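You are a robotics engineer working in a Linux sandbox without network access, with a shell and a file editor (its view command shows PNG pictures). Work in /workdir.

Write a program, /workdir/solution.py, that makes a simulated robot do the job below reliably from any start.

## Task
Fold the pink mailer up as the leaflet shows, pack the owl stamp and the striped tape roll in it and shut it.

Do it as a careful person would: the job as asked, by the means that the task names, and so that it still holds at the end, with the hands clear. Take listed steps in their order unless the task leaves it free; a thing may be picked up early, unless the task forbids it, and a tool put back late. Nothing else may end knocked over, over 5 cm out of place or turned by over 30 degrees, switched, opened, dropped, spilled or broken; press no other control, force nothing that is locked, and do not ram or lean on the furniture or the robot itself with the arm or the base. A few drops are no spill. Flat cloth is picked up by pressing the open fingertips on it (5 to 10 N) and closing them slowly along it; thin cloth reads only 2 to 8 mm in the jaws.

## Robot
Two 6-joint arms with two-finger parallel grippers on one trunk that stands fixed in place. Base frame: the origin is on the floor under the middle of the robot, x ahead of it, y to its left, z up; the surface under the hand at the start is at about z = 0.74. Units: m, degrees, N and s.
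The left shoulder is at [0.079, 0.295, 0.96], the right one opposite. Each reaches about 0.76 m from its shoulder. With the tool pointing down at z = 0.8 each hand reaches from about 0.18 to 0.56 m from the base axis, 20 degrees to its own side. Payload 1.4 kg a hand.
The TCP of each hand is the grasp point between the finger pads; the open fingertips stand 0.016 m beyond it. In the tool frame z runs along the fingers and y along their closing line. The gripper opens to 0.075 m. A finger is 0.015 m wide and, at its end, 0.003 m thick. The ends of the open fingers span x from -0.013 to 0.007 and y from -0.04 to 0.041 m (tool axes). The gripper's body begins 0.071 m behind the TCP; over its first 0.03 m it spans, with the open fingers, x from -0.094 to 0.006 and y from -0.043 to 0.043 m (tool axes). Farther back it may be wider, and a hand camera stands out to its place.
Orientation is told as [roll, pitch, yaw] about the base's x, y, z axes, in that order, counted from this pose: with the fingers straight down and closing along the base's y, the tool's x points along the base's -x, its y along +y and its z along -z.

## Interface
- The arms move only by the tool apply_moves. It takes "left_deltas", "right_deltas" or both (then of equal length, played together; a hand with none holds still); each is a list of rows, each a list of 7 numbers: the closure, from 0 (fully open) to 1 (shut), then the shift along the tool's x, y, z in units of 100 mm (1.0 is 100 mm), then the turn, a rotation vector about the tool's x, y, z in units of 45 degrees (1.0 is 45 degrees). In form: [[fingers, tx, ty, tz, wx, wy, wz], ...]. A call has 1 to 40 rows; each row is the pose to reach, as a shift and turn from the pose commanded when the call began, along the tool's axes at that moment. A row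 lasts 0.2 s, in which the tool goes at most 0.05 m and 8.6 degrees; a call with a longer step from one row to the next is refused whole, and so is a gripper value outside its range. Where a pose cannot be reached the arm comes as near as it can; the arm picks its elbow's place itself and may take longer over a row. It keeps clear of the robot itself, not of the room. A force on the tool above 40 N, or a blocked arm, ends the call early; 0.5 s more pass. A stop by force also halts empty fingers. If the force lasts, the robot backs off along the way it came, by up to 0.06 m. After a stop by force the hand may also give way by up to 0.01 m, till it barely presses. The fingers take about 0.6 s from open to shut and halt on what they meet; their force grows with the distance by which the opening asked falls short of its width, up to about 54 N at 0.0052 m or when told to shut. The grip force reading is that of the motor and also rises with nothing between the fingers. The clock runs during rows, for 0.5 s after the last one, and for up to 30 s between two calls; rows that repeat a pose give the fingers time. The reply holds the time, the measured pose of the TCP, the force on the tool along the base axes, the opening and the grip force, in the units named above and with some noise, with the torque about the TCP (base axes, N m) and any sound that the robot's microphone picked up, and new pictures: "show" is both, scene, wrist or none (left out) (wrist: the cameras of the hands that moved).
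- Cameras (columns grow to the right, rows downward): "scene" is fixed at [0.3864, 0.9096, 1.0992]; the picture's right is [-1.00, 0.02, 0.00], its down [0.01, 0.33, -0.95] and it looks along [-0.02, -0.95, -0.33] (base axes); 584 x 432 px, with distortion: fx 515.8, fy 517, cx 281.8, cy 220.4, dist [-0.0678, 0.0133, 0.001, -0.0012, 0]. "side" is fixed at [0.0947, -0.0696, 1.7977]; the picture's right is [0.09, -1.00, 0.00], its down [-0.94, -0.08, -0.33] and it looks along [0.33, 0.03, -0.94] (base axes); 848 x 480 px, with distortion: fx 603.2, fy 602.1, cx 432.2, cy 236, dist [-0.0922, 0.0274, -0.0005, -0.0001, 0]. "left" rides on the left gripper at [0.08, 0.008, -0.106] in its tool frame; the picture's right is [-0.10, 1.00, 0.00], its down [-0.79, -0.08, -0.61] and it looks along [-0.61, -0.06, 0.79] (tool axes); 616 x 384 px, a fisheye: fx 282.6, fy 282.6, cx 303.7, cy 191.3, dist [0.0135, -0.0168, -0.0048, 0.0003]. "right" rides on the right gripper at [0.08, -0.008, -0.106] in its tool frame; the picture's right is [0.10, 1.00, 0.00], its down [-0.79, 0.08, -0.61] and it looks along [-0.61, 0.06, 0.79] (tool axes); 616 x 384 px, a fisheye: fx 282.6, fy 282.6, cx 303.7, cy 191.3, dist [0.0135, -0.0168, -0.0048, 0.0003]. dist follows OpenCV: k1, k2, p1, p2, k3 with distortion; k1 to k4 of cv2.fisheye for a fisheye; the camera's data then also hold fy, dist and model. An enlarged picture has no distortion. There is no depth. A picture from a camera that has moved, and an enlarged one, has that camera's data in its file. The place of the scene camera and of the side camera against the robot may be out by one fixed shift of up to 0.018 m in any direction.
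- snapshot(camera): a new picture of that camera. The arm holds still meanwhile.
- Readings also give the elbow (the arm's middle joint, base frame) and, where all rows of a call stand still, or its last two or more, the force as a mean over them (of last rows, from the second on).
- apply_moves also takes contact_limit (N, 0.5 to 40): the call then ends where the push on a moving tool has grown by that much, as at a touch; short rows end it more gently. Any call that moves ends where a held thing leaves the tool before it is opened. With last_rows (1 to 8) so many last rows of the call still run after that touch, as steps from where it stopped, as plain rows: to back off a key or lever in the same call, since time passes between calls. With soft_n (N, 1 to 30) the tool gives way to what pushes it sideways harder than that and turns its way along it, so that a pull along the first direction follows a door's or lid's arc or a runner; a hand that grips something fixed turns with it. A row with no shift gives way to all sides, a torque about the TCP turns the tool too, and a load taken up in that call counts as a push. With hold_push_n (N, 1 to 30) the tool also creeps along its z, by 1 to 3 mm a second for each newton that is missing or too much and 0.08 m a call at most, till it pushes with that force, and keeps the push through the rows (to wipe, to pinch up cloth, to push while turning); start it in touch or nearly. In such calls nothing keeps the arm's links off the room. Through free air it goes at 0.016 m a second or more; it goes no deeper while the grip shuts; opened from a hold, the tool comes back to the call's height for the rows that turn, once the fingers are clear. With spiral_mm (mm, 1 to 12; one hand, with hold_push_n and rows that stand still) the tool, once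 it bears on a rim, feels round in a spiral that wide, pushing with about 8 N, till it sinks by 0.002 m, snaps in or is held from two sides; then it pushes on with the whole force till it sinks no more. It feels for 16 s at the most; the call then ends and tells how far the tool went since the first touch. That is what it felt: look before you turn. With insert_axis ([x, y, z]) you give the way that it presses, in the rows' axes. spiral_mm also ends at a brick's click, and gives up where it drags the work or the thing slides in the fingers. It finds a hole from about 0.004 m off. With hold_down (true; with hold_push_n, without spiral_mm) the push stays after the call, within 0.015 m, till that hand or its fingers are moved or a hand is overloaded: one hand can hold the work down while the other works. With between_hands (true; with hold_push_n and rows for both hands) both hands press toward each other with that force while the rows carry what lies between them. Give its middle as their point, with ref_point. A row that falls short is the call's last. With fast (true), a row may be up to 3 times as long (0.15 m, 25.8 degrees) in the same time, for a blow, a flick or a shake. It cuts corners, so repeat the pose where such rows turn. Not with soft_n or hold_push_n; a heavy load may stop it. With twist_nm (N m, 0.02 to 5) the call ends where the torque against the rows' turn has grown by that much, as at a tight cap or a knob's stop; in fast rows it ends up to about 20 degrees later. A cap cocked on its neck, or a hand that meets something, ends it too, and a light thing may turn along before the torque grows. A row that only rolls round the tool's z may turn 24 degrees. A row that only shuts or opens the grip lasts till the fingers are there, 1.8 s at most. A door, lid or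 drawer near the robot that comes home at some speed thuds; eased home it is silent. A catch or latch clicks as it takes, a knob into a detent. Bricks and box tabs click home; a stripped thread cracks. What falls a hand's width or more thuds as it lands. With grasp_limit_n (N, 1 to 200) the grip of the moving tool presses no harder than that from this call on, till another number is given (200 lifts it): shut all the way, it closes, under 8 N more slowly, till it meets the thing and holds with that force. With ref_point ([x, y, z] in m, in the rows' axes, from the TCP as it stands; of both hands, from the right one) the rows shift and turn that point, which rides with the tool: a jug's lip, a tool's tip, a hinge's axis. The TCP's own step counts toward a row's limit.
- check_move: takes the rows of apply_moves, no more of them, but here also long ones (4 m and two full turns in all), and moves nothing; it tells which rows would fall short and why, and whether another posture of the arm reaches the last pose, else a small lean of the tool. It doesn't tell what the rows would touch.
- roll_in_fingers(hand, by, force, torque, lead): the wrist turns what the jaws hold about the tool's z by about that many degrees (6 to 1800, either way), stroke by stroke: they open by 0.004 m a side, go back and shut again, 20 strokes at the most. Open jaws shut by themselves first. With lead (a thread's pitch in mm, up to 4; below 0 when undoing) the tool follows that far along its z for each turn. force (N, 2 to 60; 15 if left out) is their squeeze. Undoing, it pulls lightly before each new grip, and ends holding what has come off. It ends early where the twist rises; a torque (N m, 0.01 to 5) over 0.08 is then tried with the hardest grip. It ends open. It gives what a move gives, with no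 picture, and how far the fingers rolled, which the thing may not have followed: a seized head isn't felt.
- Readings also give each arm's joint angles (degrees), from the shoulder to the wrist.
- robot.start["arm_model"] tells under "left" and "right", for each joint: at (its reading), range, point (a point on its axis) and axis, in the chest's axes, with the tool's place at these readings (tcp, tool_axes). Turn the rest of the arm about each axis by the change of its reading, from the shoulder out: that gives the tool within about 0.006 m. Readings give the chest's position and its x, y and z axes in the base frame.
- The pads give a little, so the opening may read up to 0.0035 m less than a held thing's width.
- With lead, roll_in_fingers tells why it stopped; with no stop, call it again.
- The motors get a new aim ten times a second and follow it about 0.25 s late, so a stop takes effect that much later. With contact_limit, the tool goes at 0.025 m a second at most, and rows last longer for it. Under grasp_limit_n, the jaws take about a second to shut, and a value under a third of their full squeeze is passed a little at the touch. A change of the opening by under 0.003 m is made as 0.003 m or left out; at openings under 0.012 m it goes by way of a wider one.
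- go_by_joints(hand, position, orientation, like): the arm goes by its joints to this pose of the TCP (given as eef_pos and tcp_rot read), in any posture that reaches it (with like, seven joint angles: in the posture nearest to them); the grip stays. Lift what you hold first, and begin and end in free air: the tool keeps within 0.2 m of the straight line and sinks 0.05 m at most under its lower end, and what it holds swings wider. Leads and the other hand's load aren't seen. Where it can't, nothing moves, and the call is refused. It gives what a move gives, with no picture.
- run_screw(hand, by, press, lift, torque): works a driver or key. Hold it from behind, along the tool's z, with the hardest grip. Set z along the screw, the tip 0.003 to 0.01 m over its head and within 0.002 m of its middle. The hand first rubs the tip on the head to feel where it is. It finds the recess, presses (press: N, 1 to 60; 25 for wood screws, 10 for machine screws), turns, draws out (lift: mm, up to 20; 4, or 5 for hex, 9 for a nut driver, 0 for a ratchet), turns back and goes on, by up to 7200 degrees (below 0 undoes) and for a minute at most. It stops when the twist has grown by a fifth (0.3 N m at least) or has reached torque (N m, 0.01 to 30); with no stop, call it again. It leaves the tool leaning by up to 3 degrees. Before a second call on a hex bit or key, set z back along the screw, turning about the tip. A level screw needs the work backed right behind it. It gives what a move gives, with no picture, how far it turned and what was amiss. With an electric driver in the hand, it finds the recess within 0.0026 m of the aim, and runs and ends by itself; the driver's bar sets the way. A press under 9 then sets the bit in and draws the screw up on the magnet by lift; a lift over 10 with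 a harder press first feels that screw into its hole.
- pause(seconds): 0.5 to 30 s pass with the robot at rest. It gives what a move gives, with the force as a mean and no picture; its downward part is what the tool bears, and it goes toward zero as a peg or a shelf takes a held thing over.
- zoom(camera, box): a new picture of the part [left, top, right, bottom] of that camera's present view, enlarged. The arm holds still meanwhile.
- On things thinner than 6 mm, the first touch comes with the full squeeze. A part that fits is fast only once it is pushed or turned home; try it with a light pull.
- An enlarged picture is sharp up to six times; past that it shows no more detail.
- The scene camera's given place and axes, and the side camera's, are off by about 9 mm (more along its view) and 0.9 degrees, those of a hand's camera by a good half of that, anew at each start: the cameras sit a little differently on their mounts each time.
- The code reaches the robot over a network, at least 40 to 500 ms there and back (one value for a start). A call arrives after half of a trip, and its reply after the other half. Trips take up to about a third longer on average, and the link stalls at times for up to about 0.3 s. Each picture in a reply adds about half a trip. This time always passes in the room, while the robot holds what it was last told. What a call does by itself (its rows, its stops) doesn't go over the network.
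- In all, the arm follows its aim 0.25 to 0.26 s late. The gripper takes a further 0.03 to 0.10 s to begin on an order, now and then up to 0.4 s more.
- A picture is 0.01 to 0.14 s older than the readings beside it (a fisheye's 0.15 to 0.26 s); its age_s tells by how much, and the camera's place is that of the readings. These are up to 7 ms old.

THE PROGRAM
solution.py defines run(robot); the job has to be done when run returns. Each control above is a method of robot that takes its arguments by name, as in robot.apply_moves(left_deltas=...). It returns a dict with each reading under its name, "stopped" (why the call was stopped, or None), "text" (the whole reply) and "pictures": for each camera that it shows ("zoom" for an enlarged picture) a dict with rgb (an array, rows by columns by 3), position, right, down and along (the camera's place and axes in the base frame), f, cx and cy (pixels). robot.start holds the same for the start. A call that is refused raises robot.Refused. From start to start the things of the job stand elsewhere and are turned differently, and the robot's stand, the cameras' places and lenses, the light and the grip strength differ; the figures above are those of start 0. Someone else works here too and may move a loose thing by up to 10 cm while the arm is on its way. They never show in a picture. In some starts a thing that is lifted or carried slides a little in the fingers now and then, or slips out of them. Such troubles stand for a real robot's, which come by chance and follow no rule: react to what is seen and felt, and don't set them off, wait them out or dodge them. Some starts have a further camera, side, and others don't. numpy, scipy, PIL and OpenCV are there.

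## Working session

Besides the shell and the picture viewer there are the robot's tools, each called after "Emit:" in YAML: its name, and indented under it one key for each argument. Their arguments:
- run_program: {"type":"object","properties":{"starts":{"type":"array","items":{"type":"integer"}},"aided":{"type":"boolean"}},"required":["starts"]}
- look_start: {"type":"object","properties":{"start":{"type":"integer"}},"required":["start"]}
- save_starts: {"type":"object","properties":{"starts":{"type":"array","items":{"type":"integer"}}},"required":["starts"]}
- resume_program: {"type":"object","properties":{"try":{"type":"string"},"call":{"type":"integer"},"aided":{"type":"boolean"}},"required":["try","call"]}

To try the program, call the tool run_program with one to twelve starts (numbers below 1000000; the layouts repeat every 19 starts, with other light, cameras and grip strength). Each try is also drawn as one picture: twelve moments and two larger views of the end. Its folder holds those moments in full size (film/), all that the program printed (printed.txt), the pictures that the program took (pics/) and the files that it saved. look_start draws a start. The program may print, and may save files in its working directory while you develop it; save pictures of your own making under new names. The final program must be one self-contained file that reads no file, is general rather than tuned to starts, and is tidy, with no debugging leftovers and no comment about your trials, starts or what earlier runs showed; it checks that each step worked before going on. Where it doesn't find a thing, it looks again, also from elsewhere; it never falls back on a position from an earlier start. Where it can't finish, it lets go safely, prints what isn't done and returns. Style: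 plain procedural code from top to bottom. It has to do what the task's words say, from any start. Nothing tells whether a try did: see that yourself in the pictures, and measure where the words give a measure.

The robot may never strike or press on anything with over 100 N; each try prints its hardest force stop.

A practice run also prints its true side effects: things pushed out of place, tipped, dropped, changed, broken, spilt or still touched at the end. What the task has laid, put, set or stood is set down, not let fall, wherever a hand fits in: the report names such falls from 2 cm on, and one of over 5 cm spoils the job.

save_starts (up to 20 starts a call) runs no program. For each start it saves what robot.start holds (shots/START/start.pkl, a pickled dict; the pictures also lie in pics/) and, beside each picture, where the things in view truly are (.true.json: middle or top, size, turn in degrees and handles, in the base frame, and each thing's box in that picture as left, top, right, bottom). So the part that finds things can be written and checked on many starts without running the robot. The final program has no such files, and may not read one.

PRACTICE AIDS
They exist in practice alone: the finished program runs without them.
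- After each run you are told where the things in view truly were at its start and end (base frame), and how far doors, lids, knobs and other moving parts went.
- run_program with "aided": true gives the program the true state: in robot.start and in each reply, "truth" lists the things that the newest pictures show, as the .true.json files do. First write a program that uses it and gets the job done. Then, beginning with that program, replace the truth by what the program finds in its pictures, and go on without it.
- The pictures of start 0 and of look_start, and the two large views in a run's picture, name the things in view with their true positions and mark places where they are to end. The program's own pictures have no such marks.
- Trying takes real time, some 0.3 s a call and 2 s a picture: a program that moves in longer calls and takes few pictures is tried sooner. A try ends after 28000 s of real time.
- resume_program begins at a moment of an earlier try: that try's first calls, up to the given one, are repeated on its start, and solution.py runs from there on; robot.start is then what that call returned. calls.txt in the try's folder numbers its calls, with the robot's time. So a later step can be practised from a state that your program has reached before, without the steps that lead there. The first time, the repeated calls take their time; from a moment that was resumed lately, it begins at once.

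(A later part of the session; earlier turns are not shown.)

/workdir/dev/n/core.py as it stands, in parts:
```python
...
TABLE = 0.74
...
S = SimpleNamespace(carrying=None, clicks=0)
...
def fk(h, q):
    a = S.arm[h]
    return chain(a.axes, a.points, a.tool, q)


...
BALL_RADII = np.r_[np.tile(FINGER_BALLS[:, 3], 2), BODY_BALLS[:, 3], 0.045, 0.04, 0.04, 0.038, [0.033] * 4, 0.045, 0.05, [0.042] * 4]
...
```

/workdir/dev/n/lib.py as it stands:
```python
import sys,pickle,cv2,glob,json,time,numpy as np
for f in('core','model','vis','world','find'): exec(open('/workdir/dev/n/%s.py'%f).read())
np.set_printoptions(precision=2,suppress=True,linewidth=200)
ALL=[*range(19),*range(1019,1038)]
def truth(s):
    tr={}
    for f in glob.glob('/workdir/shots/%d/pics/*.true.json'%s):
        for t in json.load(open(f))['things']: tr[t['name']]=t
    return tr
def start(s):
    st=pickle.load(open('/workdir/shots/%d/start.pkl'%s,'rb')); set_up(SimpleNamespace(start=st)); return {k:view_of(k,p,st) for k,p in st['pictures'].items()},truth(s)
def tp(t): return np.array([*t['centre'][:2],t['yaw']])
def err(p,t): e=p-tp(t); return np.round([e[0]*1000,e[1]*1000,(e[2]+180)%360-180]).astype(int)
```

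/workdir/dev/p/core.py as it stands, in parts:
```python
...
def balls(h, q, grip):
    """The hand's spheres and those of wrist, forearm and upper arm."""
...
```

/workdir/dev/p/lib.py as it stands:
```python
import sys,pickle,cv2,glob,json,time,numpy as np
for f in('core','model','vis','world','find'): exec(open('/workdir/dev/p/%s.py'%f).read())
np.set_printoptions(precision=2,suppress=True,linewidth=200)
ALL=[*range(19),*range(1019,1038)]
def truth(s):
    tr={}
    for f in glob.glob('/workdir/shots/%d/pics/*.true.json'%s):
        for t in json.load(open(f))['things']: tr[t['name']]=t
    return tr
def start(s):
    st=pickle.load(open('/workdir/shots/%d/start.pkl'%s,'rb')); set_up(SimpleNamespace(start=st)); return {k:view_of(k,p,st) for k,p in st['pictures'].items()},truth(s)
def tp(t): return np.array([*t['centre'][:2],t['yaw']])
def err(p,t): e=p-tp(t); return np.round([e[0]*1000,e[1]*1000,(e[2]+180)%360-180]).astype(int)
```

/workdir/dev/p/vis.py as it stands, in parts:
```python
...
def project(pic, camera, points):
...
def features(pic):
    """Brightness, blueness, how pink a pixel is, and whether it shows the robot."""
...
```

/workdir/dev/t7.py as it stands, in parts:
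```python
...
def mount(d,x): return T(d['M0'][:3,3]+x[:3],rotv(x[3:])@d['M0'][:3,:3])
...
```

```bash
cd /workdir/dev/p; cat > t1.py <<'E'
exec(open('lib.py').read())
start(4)
print(S.arm['left'].range.T)
for h,q in (('left',[0,-10,70,80,90,0]),('left',[0,-20,75,85,90,0]),('left',[0,-10,55,85,90,0]),('left',[-25,-20,75,80,90,-50]),('right',[0,-20,75,80,90,-25]),('right',[-10,-25,80,80,90,-35]),('right',[-10,-35,90,80,90,-35])):
    M=fk(h,q)[0][0]; B=balls(h,np.array([q],float),0.)[0]; cam=M@S.mount[h]
    print(h,q,'tcp',M[:3,3],'z',M[:3,2],'cam',cam[:3,3],cam[:3,2],'ymin %.2f zmin %.2f xmin %.2f'%((B[:,1]-BALL_RADII).min(),(B[:33,2]).min(),B[:,0].min()))
E
python3 t1.py; grep -n "hard\|wait\|back " /workdir/runs/029*/printed.txt | cut -c1-220; grep -h " see " /workdir/runs/0[2-5]*/printed.txt | cut -c1-70 | sort -n | uniq | awk 'NR%3==0' | head -50; cat /workdir/runs/050*/printed.txt | cut -c1-170 | head -40
```

```text
[[-148.  -88.    2.  -88.    2. -118.]
 [ 173.  118.  175.   88.  178.  118.]]
left [0, -10, 70, 80, 90, 0] tcp [0.34 0.3  1.18] z [ 0.64 -0.   -0.77] cam [0.2  0.3  1.22] [ 0.97 -0.06 -0.22] ymin 0.24 zmin 1.17 xmin 0.02
left [0, -20, 75, 85, 90, 0] tcp [0.28 0.3  1.19] z [ 0.64 -0.   -0.77] cam [0.14 0.3  1.22] [ 0.97 -0.06 -0.22] ymin 0.24 zmin 1.18 xmin -0.03
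left [0, -10, 55, 85, 90, 0] tcp [0.32 0.3  1.25] z [ 0.77 -0.   -0.64] cam [0.18 0.3  1.26] [ 1.   -0.06 -0.04] ymin 0.24 zmin 1.24 xmin 0.00
left [-25, -20, 75, 80, 90, -50] tcp [0.27 0.43 1.21] z [ 0.64  0.3  -0.71] cam [0.14 0.45 1.25] [ 0.94 -0.12 -0.32] ymin 0.22 zmin 1.18 xmin -0.03
right [0, -20, 75, 80, 90, -25] tcp [ 0.3  -0.32  1.2 ] z [ 0.71 -0.   -0.71] cam [ 0.16 -0.36  1.23] [ 0.93  0.31 -0.18] ymin -0.37 zmin 1.18 xmin -0.03
right [-10, -25, 80, 80, 90, -35] tcp [ 0.27 -0.36  1.19] z [ 0.7  -0.12 -0.71] cam [ 0.14 -0.4   1.23] [ 0.94  0.24 -0.23] ymin -0.41 zmin 1.17 xmin -0.05
right [-10, -35, 90, 80, 90, -35] tcp [ 0.23 -0.36  1.17] z [ 0.7  -0.12 -0.71] cam [ 0.1  -0.39  1.21] [ 0.94  0.24 -0.23] ymin -0.40 zmin 1.15 xmin -0.09
23:158 hard [-45 -15 35] t360 l[-44.7 -18.9 30.2] F[0.5 4.1 -8.1] o0.0 r[42.6 37.2 0.8] F[0.3 0.1 -15.8] o29.9 box 414,109,-115,0 fw=136.6 lfe=-3.7 rfe=-3.7
25:159 hard [-45 -12 32] t362 l[-43.8 -16.9 27.9] F[1 5.3 -11.1] o0.0 r[42.6 37.2 0.7] F[0.3 0.1 -15.8] o29.9 box 414,109,-115,0 fw=140.7 lfe=-11.8 rfe=-11.8
27:160 hard [-45 -10 28] t363 l[-43.4 -15.3 26.3] F[1.9 7.3 -13.2] o0.0 r[42.5 37.3 0.7] F[0.3 0.1 -15.8] o29.9 box 414,109,-115,0 fw=143.8 lfe=-19.5 rfe=-19.5
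29:161 hard [-45 -8 25] t365 l[-43.4 -14.1 24.4] F[2.9 9.4 -15.4] o0.0 r[42.5 37.3 0.7] F[0.3 0.1 -15.8] o29.9 box 414,109,-115,0 fw=147.2 lfe=-27.9 rfe=-27.9
31:162 hard [-45 -6 21] t366 l[-43.1 -12.7 22.8] F[3.7 11.4 -17.7] o0.0 r[42.6 37.4 0.7] F[0.3 0 -15.8] o29.9 box 414,109,-115,0 fw=149.8 lfe=-38.6 rfe=-38.6
33:163 hard [-45 -5 17] t367 l[-43.2 -11.1 20.1] F[3.7 11.4 -17.8] o0.0 r[42.6 37.4 0.7] F[0.3 0 -15.8] o29.9 box 415,109,-115,0 fw=154.6 lfe=-54.5 rfe=-56.3
35:164 wait t383 l[-43.1 -10.1 19.9] F[3.2 10.4 -16.8] o0.0 box 415,109,-115,0 fw=155.1 rfe=-59.1
36:165 wait t399 l[-43.1 -9.4 19.7] F[2.9 9.9 -16.2] o0.0 box 416,108,-116,0 lfe=-55.2
37:166 back t405 l[-49.2 -106.1 101.5] F[-0.4 -1.2 1.3] o0.0 box 416,108,-116,0 fw=92.9 lfe=-30.6 rfe=-33.1
5 see left,right,scene 0.69  t8 box 419,116,-105,0
18 see right 0.80  t41 box 401,124,-108,0
52 see left 0.92  t128 box 401,126,-108,0 fw=14.1 lbe=16.8 rbe=17.2
76 see right 0.90  t189 box 403,130,-108,0 fw=14.1 lbe=16.8 liw=16.8 r
98 see left 0.86  t247 box 403,130,-108,0 fw=14.1 lbe=101.2 liw=16.8 r
118 see left 0.92  t293 box 403,130,-108,0 fw=14.1 lbe=101.1 liw=16.8 
128 see left,scene 0.86  t306 box 412,110,-114,0 fw=14.1 lbe=101.3 liw
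131 see right 0.78  t317 box 412,110,-114,0 fw=14 lbe=101.3 liw=16.8 r
136 see left 0.76  t330 box 412,110,-114,0 fw=14 lbe=101.2 liw=16.8 rb
165 see right 0.65  t380 box 414,108,-114,0 fw=78.4 lfe=-4 lbe=101.1 l
171 see right 0.71  t415 box 416,108,-116,0 fw=92.9 lfe=-30.6 lbe=101.
176 see right,scene 0.55  t424 box 413,111,-115,0
178 see left 0.79  t427 box 413,111,-115,0
202 see left,scene 0.69  t440 box 414,106,-115,0 fw=77.1 lfe=92.3 lbe=
207 see left 0.79  t481 box 410,113,-115,0
212 see left,scene 0.67  t490 box 408,113,-115,0
214 see right 0.50  t496 box 408,113,-115,0
226 see right,scene 0.79  t479 box 419,106,-114,0 fw=77 lfe=92.3 lbe=1
233 see right 0.60  t492 box 419,106,-114,0
244 see left 0.82  t547 box 411,113,-114,0
248 see right 0.15  t520 box 419,101,-114,24 fw=76.9 bw=23.9 lfe=92.2 
253 see left 0.74  t534 box 418,106,-114,0 fw=76.9 bw=85.9 lfe=92.2 lb
259 see right,scene 0.77  t578 box 410,113,-115,0 bw=23 rbe=82.5
263 see left 0.91  t543 box 410,110,-108,0 fw=76.8 bw=62.9 lfe=91.9 lb
269 see left 0.67  t601 box 410,115,-114,2 rbe=76.7 row=2
283 see left,scene 0.65  t579 box 416,106,-113,0
288 see left,scene 0.61  t582 box 416,106,-113,0
308 see left,scene 0.68  t663 box 411,112,-114,0
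315 see left,scene 0.68  t668 box 408,113,-113,0
319 see right,scene 0.60  t675 box 407,112,-114,0 fw=89.3 lbe=90.7 low
325 see right,scene 0.66  t693 box 408,115,-118,0 rfe=86.4 rbe=82.6
340 see left,scene 0.68  t716 box 411,111,-113,0
353 see right 0.61  t747 box 403,113,-115,0 fw=91 bw=87.4 l=-1 lfe=89.
374 see right 0.73  t798 box 373,102,-91,0
434 see right 0.73  t932 box 374,108,-90,0 fw=90.6 bw=89.4 l=-0.8 lfe=
464 see left,scene 0.73  t978 box 373,108,-91,0 l=-0.2 llw=93.2
475 see right 0.60  t1000 box 373,108,-91,0
514 see right,scene 0.59  t1064 box 370,93,-114,0
516 see right 0.83  t1070 box 370,93,-114,0 fw=90.2 bw=90.4 tf=0.5 lfe
523 see right 0.88  t1099 box 370,93,-114,0
533 see right 0.98  t1122 box 384,96,-112,0 fw=90.2 bw=91.1 l=8.3 tf=6
536 see right 0.99  t1100 box 405,83,-113,0
543 see right,scene 0.74  t1136 box 367,103,-116,0
  go right room 47/47 [39 45 59 54 65 -19] close_ways [0.015 0 0] 1 30 0.045
533 see right 0.97  t1122 box 384,96,-112,0 fw=90.2 bw=91.1 l=8.3 tf=66.6 lfe=89.5 lbe=89.6 low=89.6 lwt=90 liw=89.4 llw=93.1 rfe=89.5 rbe=89.5 row=89.6 rwt=94.2 riw=85.1
538 t [15 -2 174] t1129 r[14.8 -1.6 174.7] F[-0 1 1.6] o75.0 box 384,96,-112,0
539 t [15 -10 162] t1131 r[15.2 -8.7 164.5] F[-0.6 1 -0.8] o75.0 box 384,95,-112,0 l=10.7 tf=78
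540 t [15 -17 146] t1133 r[15.6 -17.2 143.8] F[0.1 1.2 -0.8] o69.0 box 384,95,-112,0 l=15.2 tf=97.4
541 t [15 -16 136] t1134 r[17 -15.9 137.4] F[-0.7 0.9 -2.3] o54.5 box 386,94,-112,0 tf=104.6
542 t [15 -13 129] t1136 r[16.8 -12.5 133.1] F[-1.4 0.6 -3.6] o46.2 box 382,96,-112,0 tf=115.4
543 t [15 -9 122] t1137 r[15.5 -10.9 122.9] F[-1.3 1.1 -3.5] o40.7 box 379,97,-112,0 l=18.1 tf=129.1
543 == MARK pinched cpu1 t1137 box 379,97,-112,0 fw=90.2 bw=91.2 l=18.1 tf=129.1 lfe=89.5 lbe=89.6 low=89.6 lwt=90 liw=89.4 llw=93.1 rfe=89.5 rbe=89.5 row=89.6 rwt=94.2 r
544 t [15 -15 112] t1139 r[15 -15.8 114] F[-1.3 1.3 -3.7] o40.7 box 379,97,-112,0 l=23.9 tf=131.5
545 t [15 -22 103] t1140 r[14.9 -20.2 105.5] F[-1.5 1.2 -3.5] o40.7 box 379,97,-112,0 l=29.6 tf=132.6
546 t [15 -27 92] t1142 r[14.4 -26 95.4] F[-1.9 1.2 -4] o40.9 box 379,97,-112,0 l=37.6
547 t [15 -32 83] t1144 r[13.8 -30.3 86.2] F[-1.7 1 -4.3] o41.9 box 379,98,-112,0 l=43.6
548 t [15 -37 74] t1145 r[13.8 -35.4 78] F[-1.9 1 -5] o45.3 box 379,98,-112,0 l=48.9 tf=128.8
549 t [15 -41 66] t1146 r[13.3 -40.4 70.9] F[-2.1 1.4 -5.7] o49.0 box 379,97,-112,0 l=54.2 tf=124.2
550 t [15 2 86] t1149 r[14.2 8 86.6] F[-1.2 -1.2 -7.4] o71.5 box 378,98,-113,2 fw=87.6 l=57.3 tf=109.2
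551 t [15 -1 79] t1150 r[13.5 4.7 79.6] F[-0.6 -2.3 -6.9] o71.5 box 373,100,-113,0 l=62.8 tf=104.1
552 t [15 -2 72] t1152 r[16.7 -9.2 64] F[0 -1.6 -5.1] o72.0 box 362,101,-113,0 fw=89.2 l=91.4 tf=88.2
553 t [15 -3 66] t1153 r[16.2 -8.7 64.4] F[-0.5 -1 -5.8] o71.8 box 362,101,-113,0
554 pressed t1154 r[17.7 -7.5 63.1] F[-0.2 -0.6 -9.8] o71.8 box 362,101,-113,0
555 off t1158 r[14.3 -41.3 119.5] F[0.2 0.7 2.2] o71.8 box 362,101,-113,0
   box moved [3.6 -22.3] 1.0
557 see right,scene 0.83  t1158 box 362,101,-113,0
557 == MARK clo cpu1 t1158 box 362,101,-113,0 fw=89.2 bw=91.2 l=91.4 tf=88.1 lfe=89.5 lbe=89.6 low=89.6 lwt=89.9 liw=89.5 llw=93 rfe=89.5 rbe=89.5 row=89.6 rwt=94 riw=85.
```

```bash
cd /workdir/dev/p; cat > t1.py <<'E'
exec(open('lib.py').read())
v,tr=start(4)
for h,q in (('left',[-25,-20,90,82,90,-90]),('left',[-25,-20,90,82,90,-110]),('left',[-40,-20,90,82,90,-110]),('left',[-25,-20,90,82,75,-100]),('right',[0,-20,90,82,90,-80]),('right',[5,-20,90,82,90,-60]),('right',[5,-20,90,82,105,-70]),('right',[5,-20,90,82,75,-70])):
    M=fk(h,q)[0][0]; B=balls(h,np.array([q],float),0.)[0]; cam=M@S.mount[h]
    print(h,q,'tcp',M[:3,3],'z',M[:3,2],'cam',cam[:3,3],cam[:3,2],'ymin %.2f zmin %.2f xmin %.2f'%((B[:,1]-BALL_RADII).min(),(B[:33,2]).min(),B[:,0].min()))
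    im=v[h].features[...,3]
    for x in (.8,.7,.6,.5,.4,.3,.2,.1):
        P=np.array([[x,y,TABLE] for y in np.arange(.6,-.45,-.05)]); at=project(v[h].pic,cam,P)
        print('   %.1f '%x+''.join('.' if not(0<a<615 and 0<b<383) else '#' if im[int(b),int(a)] else 'o' for a,b in at))
E
python3 t1.py
```

```text
left [-25, -20, 90, 82, 90, -90] tcp [0.27 0.45 1.14] z [ 0.43  0.2  -0.88] cam [0.19 0.5  1.24] [ 0.55 -0.42 -0.73] ymin 0.22 zmin 1.11 xmin -0.01
   0.8 oooooooooooooooo#ooo#
   0.7 oooooooooooooooooooo#
   0.6 ooooooooooooooooooo##
   0.5 oooooooooooooooooo###
   0.4 ooooooo########oo####
   0.3 .ooooooooo#########oo
   0.2 .ooooooooooo##ooooooo
   0.1 .ooooooo#oooooooooooo
left [-25, -20, 90, 82, 90, -110] tcp [0.28 0.45 1.14] z [ 0.43  0.2  -0.88] cam [0.23 0.51 1.26] [ 0.36 -0.44 -0.82] ymin 0.22 zmin 1.12 xmin -0.01
   0.8 ooooooooo#oooooo#####
   0.7 oooooooooooooooo#####
   0.6 ooooooooooooooo######
   0.5 ooooooooooooooo######
   0.4 ooooooooooooooooo####
   0.3 oooooo##ooooooo######
   0.2 oooooooo#####o#######
   0.1 ooooooooo###########o
left [-40, -20, 90, 82, 90, -110] tcp [0.24 0.5  1.14] z [ 0.36  0.3  -0.88] cam [0.17 0.54 1.26] [ 0.46 -0.33 -0.82] ymin 0.20 zmin 1.12 xmin -0.00
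   0.8 ooooo#oooooo#########
   0.7 oooooooooooo#########
   0.6 oooooooooooo##o######
   0.5 oooooooooooooo#######
   0.4 oooooooooooooo#######
   0.3 ooooo######oo#######.
   0.2 ooooooo#######ooooo..
   0.1 ooooooooooooooooooo..
left [-25, -20, 90, 82, 75, -100] tcp [0.3  0.41 1.13] z [ 0.52 -0.04 -0.85] cam [0.23 0.49 1.22] [ 0.46 -0.64 -0.62] ymin 0.22 zmin 1.10 xmin -0.01
   0.8 ..ooooooooooooooooooo
   0.7 ..ooooooooooooooooooo
   0.6 ...oooooooooooooooooo
   0.5 ...oooooooooooooooooo
   0.4 ...ooooooo##ooooooooo
   0.3 ...ooooooooo########o
   0.2 ...oooooooooo########
   0.1 ..oooooooooooooo##ooo
right [0, -20, 90, 82, 90, -80] tcp [ 0.31 -0.34  1.13] z [ 0.47 -0.   -0.88] cam [ 0.25 -0.43  1.23] [ 0.41  0.61 -0.67] ymin -0.44 zmin 1.10 xmin -0.02
   0.8 #ooooooooo###oooooooo
   0.7 ##ooooooooooooooooooo
   0.6 ###oooooooooooooooooo
   0.5 ooooooooooooooooooooo
   0.4 #oooooooooooooooooooo
   0.3 ###oooooooo##oooooooo
   0.2 ############oooooooo#
   0.1 oooo######oooooooooo#
right [5, -20, 90, 82, 90, -60] tcp [ 0.3  -0.32  1.13] z [ 0.47  0.04 -0.88] cam [ 0.22 -0.4   1.21] [ 0.54  0.61 -0.58] ymin -0.41 zmin 1.10 xmin -0.02
   0.8 ooooooooooooooooooooo
   0.7 ooooooooooooooooooooo
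   0.6 ooooooooooooooooooooo
   0.5 ooooooooooooooooooooo
   0.4 oooooooo####ooooooo#.
   0.3 ########ooooooooooo..
   0.2 oo###ooooooooooooo#..
   0.1 o##ooooooooooooooo#..
right [5, -20, 90, 82, 105, -70] tcp [ 0.3  -0.36  1.14] z [ 0.47 -0.22 -0.85] cam [ 0.22 -0.42  1.25] [ 0.53  0.42 -0.74] ymin -0.43 zmin 1.11 xmin -0.02
   0.8 ########ooooooo##oooo
   0.7 ########ooooooooooooo
   0.6 ######ooooooooooooooo
   0.5 ######ooooooooooooooo
   0.4 ########ooooooooooooo
   0.3 ooo###########ooooooo
   0.2 oooooooooo##ooooooooo
   0.1 .ooooooo####o#ooooooo
right [5, -20, 90, 82, 75, -70] tcp [ 0.3  -0.28  1.12] z [ 0.43  0.3  -0.85] cam [ 0.25 -0.39  1.19] [ 0.35  0.81 -0.47] ymin -0.40 zmin 1.10 xmin -0.02
   0.8 oooooooooooooooooo...
   0.7 oooooooooooooooooo...
   0.6 oooooooooooooooooo...
   0.5 ooooooooooooooooo....
   0.4 ooooooooooooooooo....
   0.3 ooooo###ooooooooo....
   0.2 #####oooooooooooo#...
   0.1 ###oooooooooooooo##..
```

```bash
cd /workdir/runs; for r in 023 024 033; do echo == $r; grep -h "go .*raise\|clamped\|raised\|down \|MARK r[12]" $r*/printed.txt | cut -c1-200; done; grep -h "carried\|box by\|go .*carry" 0[2-4]*/printed.txt | cut -c1-160 | sort | uniq; grep -n "def drag" -A25 /workdir/dev/n/ops_old.py | head -40; grep -l "drag" 0*/solution.py
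```

```text
== 023
  go right room 23/23 [27 57 69 46 77 53] raise_ways right 5 76 60
232 clamped t496 r[92 75.8 22.3] F[-0.1 -0.1 0] o2.1 box 419,105,-114,0 fw=77 lfe=92.3 lbe=101 liw=16.7 rfe=94.5 rbe=75.7 riw=16.7
242 down t511 r[95.7 58.6 29.6] F[-0.1 -0 -1.6] o2.1 box 415,103,-114,0 fw=76.9 bw=33.6 lfe=92.2 lbe=101 liw=16.7 rfe=94.5 rbe=76.4 riw=16.7
246 == MARK r1 cpu1 t516 box 419,101,-114,24 fw=76.9 bw=23.9 lfe=92.2 lbe=101 liw=16.7 rfe=94.5 rbe=82.4 riw=16.7
  go right room 15/15 [26 76 33 76 68 42] raise_ways right 44 76 87
250 clamped t524 r[88.6 62.5 37.3] F[0.3 -0.3 -0.6] o2.1 box 414,109,-109,20 fw=76.8 bw=22.1 lfe=91.9 lbe=100.7 liw=16.7 rfe=94.1 rbe=76.4 riw=16.7
261 == MARK r2 cpu2 t537 box 410,110,-108,0 fw=76.8 bw=62.8 lfe=91.9 lbe=100.7 liw=16.7 rfe=94.1 rbe=82.4 riw=16.7
== 024
  go right room 23/23 [27 57 69 46 77 53] raise_ways right 5 76 60
236 clamped t498 r[91.2 76.1 23.7] F[-0.2 -0.1 -0.3] o2.1 box 419,106,-114,0 rbe=76
237 raised [91 44 34] t504 r[91.9 44.2 30.6] F[0.3 0.6 -2.4] o2.1 box 418,106,-114,0 bw=58.9
238 down t507 r[93.3 59.5 30.6] F[0.5 -0.1 -1.2] o2.1 box 418,106,-114,0 bw=33.5 rbe=75.5
242 == MARK r1 cpu1 t511 box 418,106,-114,0 fw=77 bw=22.9 lfe=92.2 lbe=101 liw=16.7 rfe=94.6 rbe=82.5 riw=16.7
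  go right room 11/11 [25 80 25 81 66 41] raise_ways right 44 76 87
247 clamped t521 r[90.9 64.2 31.7] F[0.2 -0.1 -0.1] o2.1 box 418,106,-114,0 bw=22.4 rbe=75.8
248 raised [91 30 27] t528 r[89.6 28 23] F[-0.1 1.3 -9.5] o2.1 box 418,106,-114,0 bw=85.8 rbe=76.6
251 == MARK r2 cpu2 t530 box 418,106,-114,0 fw=77 bw=85.9 lfe=92.2 lbe=101 liw=16.7 rfe=94.5 rbe=76.6 riw=16.7
== 033
  go right room 20/20 [28 57 69 46 77 53] raise_ways right 5 76 60
253 clamped t565 r[90.5 75.1 23.7] F[0.3 -0 0.5] o2.1 box 411,113,-114,0 rbe=76.3
254 raised [91 44 34] t571 r[90.6 41.5 33.9] F[0.3 1.2 -2.9] o2.1 box 410,113,-115,0 bw=59 rbe=74.4
255 down t574 r[91.4 59.1 32.8] F[0.6 -0 -0.8] o2.1 box 410,113,-115,0 bw=33.3 rbe=75.2
259 == MARK r1 cpu2 t578 box 410,113,-115,0 fw=92.3 bw=23 lfe=93.3 lbe=100.9 liw=16.7 rfe=90.9 rbe=82.5 riw=16.6
  go right room 16/16 [26 77 31 77 67 42] raise_ways right 44 76 87
263 clamped t587 r[91.7 63.6 34.6] F[0.2 -0.2 -0.2] o2.1 box 410,113,-115,0 rbe=76.8
264 raised [91 30 27] t593 r[91.1 26.1 26.6] F[0.4 0.9 -9.3] o2.1 box 410,113,-115,0 bw=86.4 rbe=74.8
267 == MARK r2 cpu3 t596 box 409,116,-113,3 fw=92.3 bw=86.4 lfe=93.2 lbe=100.9 liw=16.7 rfe=90.9 rbe=78.3 row=3.5 riw=16.6
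  box by hand [0.38 0.089] -115.0
  box by hand [0.386 0.09] -91.9
  box by hand [0.399 0.127] -121.5
  box by hand [0.421 0.102] -115.0
  go left room 60/60 [20 50 80 35 101 -2] carry_ways left back ear [0 0.078 0] -1 15
  go right room 23/23 [56 60 57 64 89 -32] carry_ways front wall [0.04 0 0] -1 0
  go right room 52/52 [53 56 63 46 86 -10] carry_ways front wall [0.025 0 0] -1 15
125 carried t304 l[-54.6 99.3 24.8] F[0.7 0 -0.7] o2.1 box 412,110,-114,0 fw=14.1 lbe=102.4 liw=16.8 rbe=102.4 riw=16.7
363 carried t763 r[69.8 -56 44.5] F[0.7 0.8 -2.6] o2.5 box 374,99,-91,0 row=0.6
511 carried t1062 r[30 -65.7 47.7] F[-0.5 0.5 -6] o2.5 box 370,93,-114,1
020_start6/solution.py
```

```bash
cd /workdir/dev/p; grep -n "def drag" -A22 /workdir/runs/020_start6/solution.py; grep -n "drag" /workdir/runs/020_start6/printed.txt /workdir/runs/021*/printed.txt | cut -c1-200; grep -v "^[0-9]* t \[" /workdir/runs/039*/printed.txt | cut -c1-190 | head -40;  grep -v "^[0-9]* t \[" /workdir/runs/040*/printed.txt | cut -c1-190 | head -50
```

```text
820:def drag_ways(path, across, sign, lean, force=8):
821-    ways, cost = press_ways(np.zeros(3), across, 0., sign, lean, force)
822-    first = ways[-1]
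823-    for before, M in zip(path, path[1:]):
824-        step = M[:3, 3] - before[:3, 3]
825-        ways.append(way(apply(M, CARD * UP), M[:3, :3] @ first.pose[:3, :3], 0., first.point, force * (0.4 * step / (np.linalg.norm(step) + 0.002) - UP)))
826-    return ways + [pushing(ways[-1], -force * UP), shifted(ways[-1], 0.012 * UP), shifted(ways[-1], 0.09 * UP)], cost
827-
828-
829:def drag(places):
830-    """Slides the blank through some places under two pressed fingertips."""
831-    path = [np.eye(4)]
832-    for place in places:
833-        begin, end = path[-1], np.linalg.inv(S.box) @ place
834-        n = 1 + int(np.divide(apart(begin, end), [0.02, 8]).max())
835-        path += [blend(begin, end, (i + 1) / n) for i in range(n)]
836-    o = best(options(drag_ways, product([path], [rot(UP, a) @ U for a in range(0, 180, 30)], (1, -1), (-15, 0, 15)), obstacles(HINGES)))
837-    h = o.hand
838-    approach(o)
839-    settle(h, o.ways[1], 0.002)
840-    follow(0.005, rest=1, **{h: o.ways[2:4]})
841-    before = true_pose(h) @ T(o.ways[1].point, np.eye(3))
842-    line('pressed', h, o.ways[1].point)  #D
843-    follow(0.008, 3, rest=2, **{h: o.ways[4:-2]})
844-    after = true_pose(h) @ T(o.ways[1].point, np.eye(3))
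845-    line('dragged', h, o.ways[1].point)  #D
846-    follow(0.01, **{h: o.ways[-2:]})
847-    R = rotv(logr(after[:3, :3] @ before[:3, :3].T) * UP)
848-    S.box = T((after[:3, 3] - R @ before[:3, 3]) * [1, 1, 0], R) @ S.box
849-    print('  box by hand', S.box[:2, 3].round(3), np.degrees(logr(S.box[:3, :3]))[2].round(1))  #D
850-    S.tb = tbox(); S.box = tbox()  #D
851-    loosen(0.005, 2)
/workdir/runs/020_start6/printed.txt:5:  go left room 35/35 [25 53 79 48 90 10] drag_ways [1 0 0] 1 0
/workdir/runs/020_start6/printed.txt:8:12 dragged t26 l[-4.5 -30.4 3.7] F[-0.2 -2 -8.8] o75.0 box 401,124,-108,0
/workdir/runs/020_start6/printed.txt:11:15 == MARK drag cpu1 t29 box 401,124,-108,0
   MSG 319 ['stopped in row 2 (left hand): the held thing left the tool; the commanded pose is now the measured one']
321 loose g2.9 t688 l[-79.5 -10.8 25.4] F[0.2 0.2 1.4] o10.8 box 410,112,-113,1 fw=91 bw=87.2 lfe=89.5 lbe=89.8 low=89.8 lwt=69.5 liw=108.4 llw=1.2 rfe=90.7 rbe=77.2 row=1.4 rwt=-0.5 riw=16.
   MSG 322 ['stopped in row 1 (left hand): the held thing left the tool; the commanded pose is now the measured one']
   MSG 323 ['stopped in row 4 (left hand): the held thing left the tool; the commanded pose is now the measured one']
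325 slide 4 g3.8 t695 l[-80.1 -10.6 21.1] F[0.1 1.3 -6.7] o10.8 box 411,112,-113,0 rbe=76.2 row=0.9
326 slide 8 g4.4 t697 l[-79.9 -11.2 16.5] F[0.2 -0.4 -7.2] o10.8 box 411,112,-113,0 low=90.3 lwt=69 liw=109.4
   MSG 327 ['stopped in row 1 (left hand): the held thing left the tool; the commanded pose is now the measured one']
330 eased t702 l[-79.4 -15.3 14.1] F[-0.1 0.4 0.3] o14.5 box 410,111,-113,0 lwt=69.5
   MSG 332 ['stopped in row 3 (left hand): the held thing left the tool; the commanded pose is now the measured one']
333 loose g2.2 t708 l[-79.4 -11 25.1] F[0.2 0.2 1.5] o9.4 box 410,111,-113,1 lwt=73.2 liw=107 rbe=77
   MSG 334 ['heard: click']
334 slide 4 g1.9 t710 l[-80.6 -10.4 19.8] F[0.2 0.9 -5.7] o9.4 box 411,111,-113,0 lwt=80.8 liw=99.5 rbe=76.4
336 eased t712 l[-79.6 -9.8 19] F[-0.3 -0.1 0.1] o15.4 box 411,111,-113,0 low=89.6 liw=98.6
336 == MARK seat2 cpu0 t712 box 411,111,-113,0 fw=91 bw=87.3 lfe=89.7 lbe=89.8 low=89.6 lwt=80.7 liw=98.6 llw=1.1 rfe=90.7 rbe=76.6 riw=16.6
337 open t714 l[-78.7 -9.8 18.9] F[-0.1 -0 0.1] o22.5 box 411,111,-113,0
338 up t716 l[-79.2 -10.7 90.4] F[-0 -0.6 1.9] o22.5 box 411,111,-113,0
340 see left,scene 0.68  t716 box 411,111,-113,0
340 == MARK rel cpu1 t716 box 411,111,-113,0 fw=91 bw=87.3 lfe=89.7 lbe=89.8 low=89.6 lwt=80.7 liw=98.6 llw=1.1 rfe=90.7 rbe=76.5 riw=16.6
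0.0020416942501550878
  go left room 44/44 [10 37 93 50 90 75] press_ways [-0.083 -0.02 0.064] [0 1 0] 0.75 1 0 15
342 see left 0.70  t722 box 411,111,-113,0
345 hold t728 l[-83.4 -19.9 62.8] F[0.7 -0.9 -14.8] o18.4 box 411,111,-113,0 lwt=90.6 liw=88.7
346 pressed t730 l[-81.3 -19.7 106.5] F[-0.3 -0.2 1.9] o18.4 box 411,111,-113,0
346 == MARK top cpu1 t730 box 411,111,-113,0 fw=91 bw=87.5 lfe=89.7 lbe=89.8 low=89.6 lwt=90.6 liw=88.7 llw=1.1 rfe=90.7 rbe=76.6 riw=16.6
   box moved [1.3 -8.1] 2.0
350 see right,scene 0.74  t736 box 403,113,-115,0 l=-1 rbe=82.6 rlw=-1.4
350 == MARK rel2 cpu1 t736 box 403,113,-115,0 fw=91 bw=87.5 l=-1 lfe=89.7 lbe=89.9 low=89.6 lwt=90.6 liw=88.7 llw=1.1 rfe=90.5 rbe=82.6 riw=16.6 rlw=-1.4
  go right room 52/52 [53 56 63 46 86 -10] carry_ways front wall [0.025 0 0] -1 15
353 see right 0.61  t747 box 403,113,-115,0 fw=91 bw=87.4 l=-1 lfe=89.8 lbe=89.9 low=89.6 lwt=90.6 liw=88.7 llw=1.1 rfe=90.5 rbe=82.6 rwt=-0.5 riw=16.6 rlw=-1.4
363 carried t763 r[69.8 -56 44.5] F[0.7 0.8 -2.6] o2.5 box 374,99,-91,0 row=0.6
  box by hand [0.386 0.09] -91.9
366 see right,scene 0.67  t766 box 374,99,-91,0
366 == MARK mv2 cpu1 t766 box 374,99,-91,0 fw=90.9 bw=87.5 lfe=89.5 lbe=89.9 low=89.6 lwt=90.5 liw=88.8 llw=1.1 rfe=90.5 rbe=82.7 riw=16.6 rlw=-1.4
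  go left room 15/12 [28 25 158 -61 112 14] clamp_ways left outer wall [0 0.02 0] -1 60 10
369 see left 0.71  t785 box 374,99,-91,0
372 hold t794 l[-90.1 16.2 38.7] F[-0.4 2.2 -12.4] o8.7 box 373,102,-91,0 lbe=89.4 liw=89.7
  go right room 12/12 [19 28 146 -33 77 34] side_ways right [0 0 0] 1 30 30
374 see right 0.73  t798 box 373,102,-91,0
   MSG 408 ['stopped in row 2 (right hand): the held thing left the tool; the commanded pose is now the measured one']
409 scrape [64 0 14] g4.1 t858 r[57.2 3.6 20.1] F[0.7 0.7 -2.2] o26.0 box 372,106,-91,0 rbe=91 rwt=90.5 riw=71.7
   MSG 410 ['stopped in row 2 (right hand): the held thing left the tool; the commanded pose is now the measured one']
411 scrape [69 0 13] g1.8 t860 r[60.1 5.3 21.7] F[0.8 0.6 -2.2] o20.9 box 373,108,-91,0 rfe=89.4 rbe=89.4 row=89 rwt=82.4 riw=84.9
412 scrape [75 0 13] g0.3 t862 r[67.2 6.2 19.2] F[0.8 -0.2 -1.2] o15.4 box 373,108,-90,0 row=89.7 rwt=69.7 riw=106.6
413 scrape [81 0 13] g3.9 t864 r[69.9 9.1 20.9] F[0.8 -0.5 -1.3] o10.1 box 373,108,-91,0 riw=109.3
414 slide 9.8 4 g5.0 t865 r[74.7 8.6 19.5] F[-0.3 0.9 -6.7] o10.3 box 373,108,-91,0
415 slide 9.8 7 g3.8 t867 r[74.8 7.6 17] F[0.1 0.7 -8.7] o10.1 box 373,108,-91,0
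   MSG 416 ['heard: click', 'stopped in row 3 (right hand): the held thing left the tool; the commanded pose is now the measured one']
418 slide 9.8 10 g0.6 t871 r[74.4 2.5 7.2] F[1.3 -0 -7.6] o9.7 box 374,109,-90,0 liw=89.2 rwt=82 riw=98.3
   box moved [-6 0.9] 1.0
423 see right,scene 0.63  t880 box 374,108,-90,0 low=89.6 lwt=90.3 riw=97.5
423 == MARK sd2 cpu9 t880 box 374,108,-90,0 fw=90.6 bw=87.5 lfe=89.6 lbe=89.7 low=89.6 lwt=90.3 liw=89.1 llw=1 rfe=89.5 rbe=89.5 row=89.6 rwt=81.8 riw=97.5 rlw=-1.3
  go left room 48/48 [45 38 90 46 83 -46] press_ways [0.083 -0.025 0.064] [0 1 0] 0.75 -1 -10 15
426 see left 0.78  t896 box 374,108,-90,0 bw=89.3
430 hold t904 l[81.4 -28.2 64.1] F[-0.6 0.4 -11.1] o18.9 box 374,108,-90,0 rwt=94.6 riw=84.7
431 == MARK top2 cpu14 t906 box 374,108,-90,0 fw=90.6 bw=89.4 lfe=89.6 lbe=89.7 low=89.6 lwt=90.3 liw=89.1 llw=1 rfe=89.5 rbe=89.5 row=89.6 rwt=94.6 riw=84.7 rlw=-1.3
```

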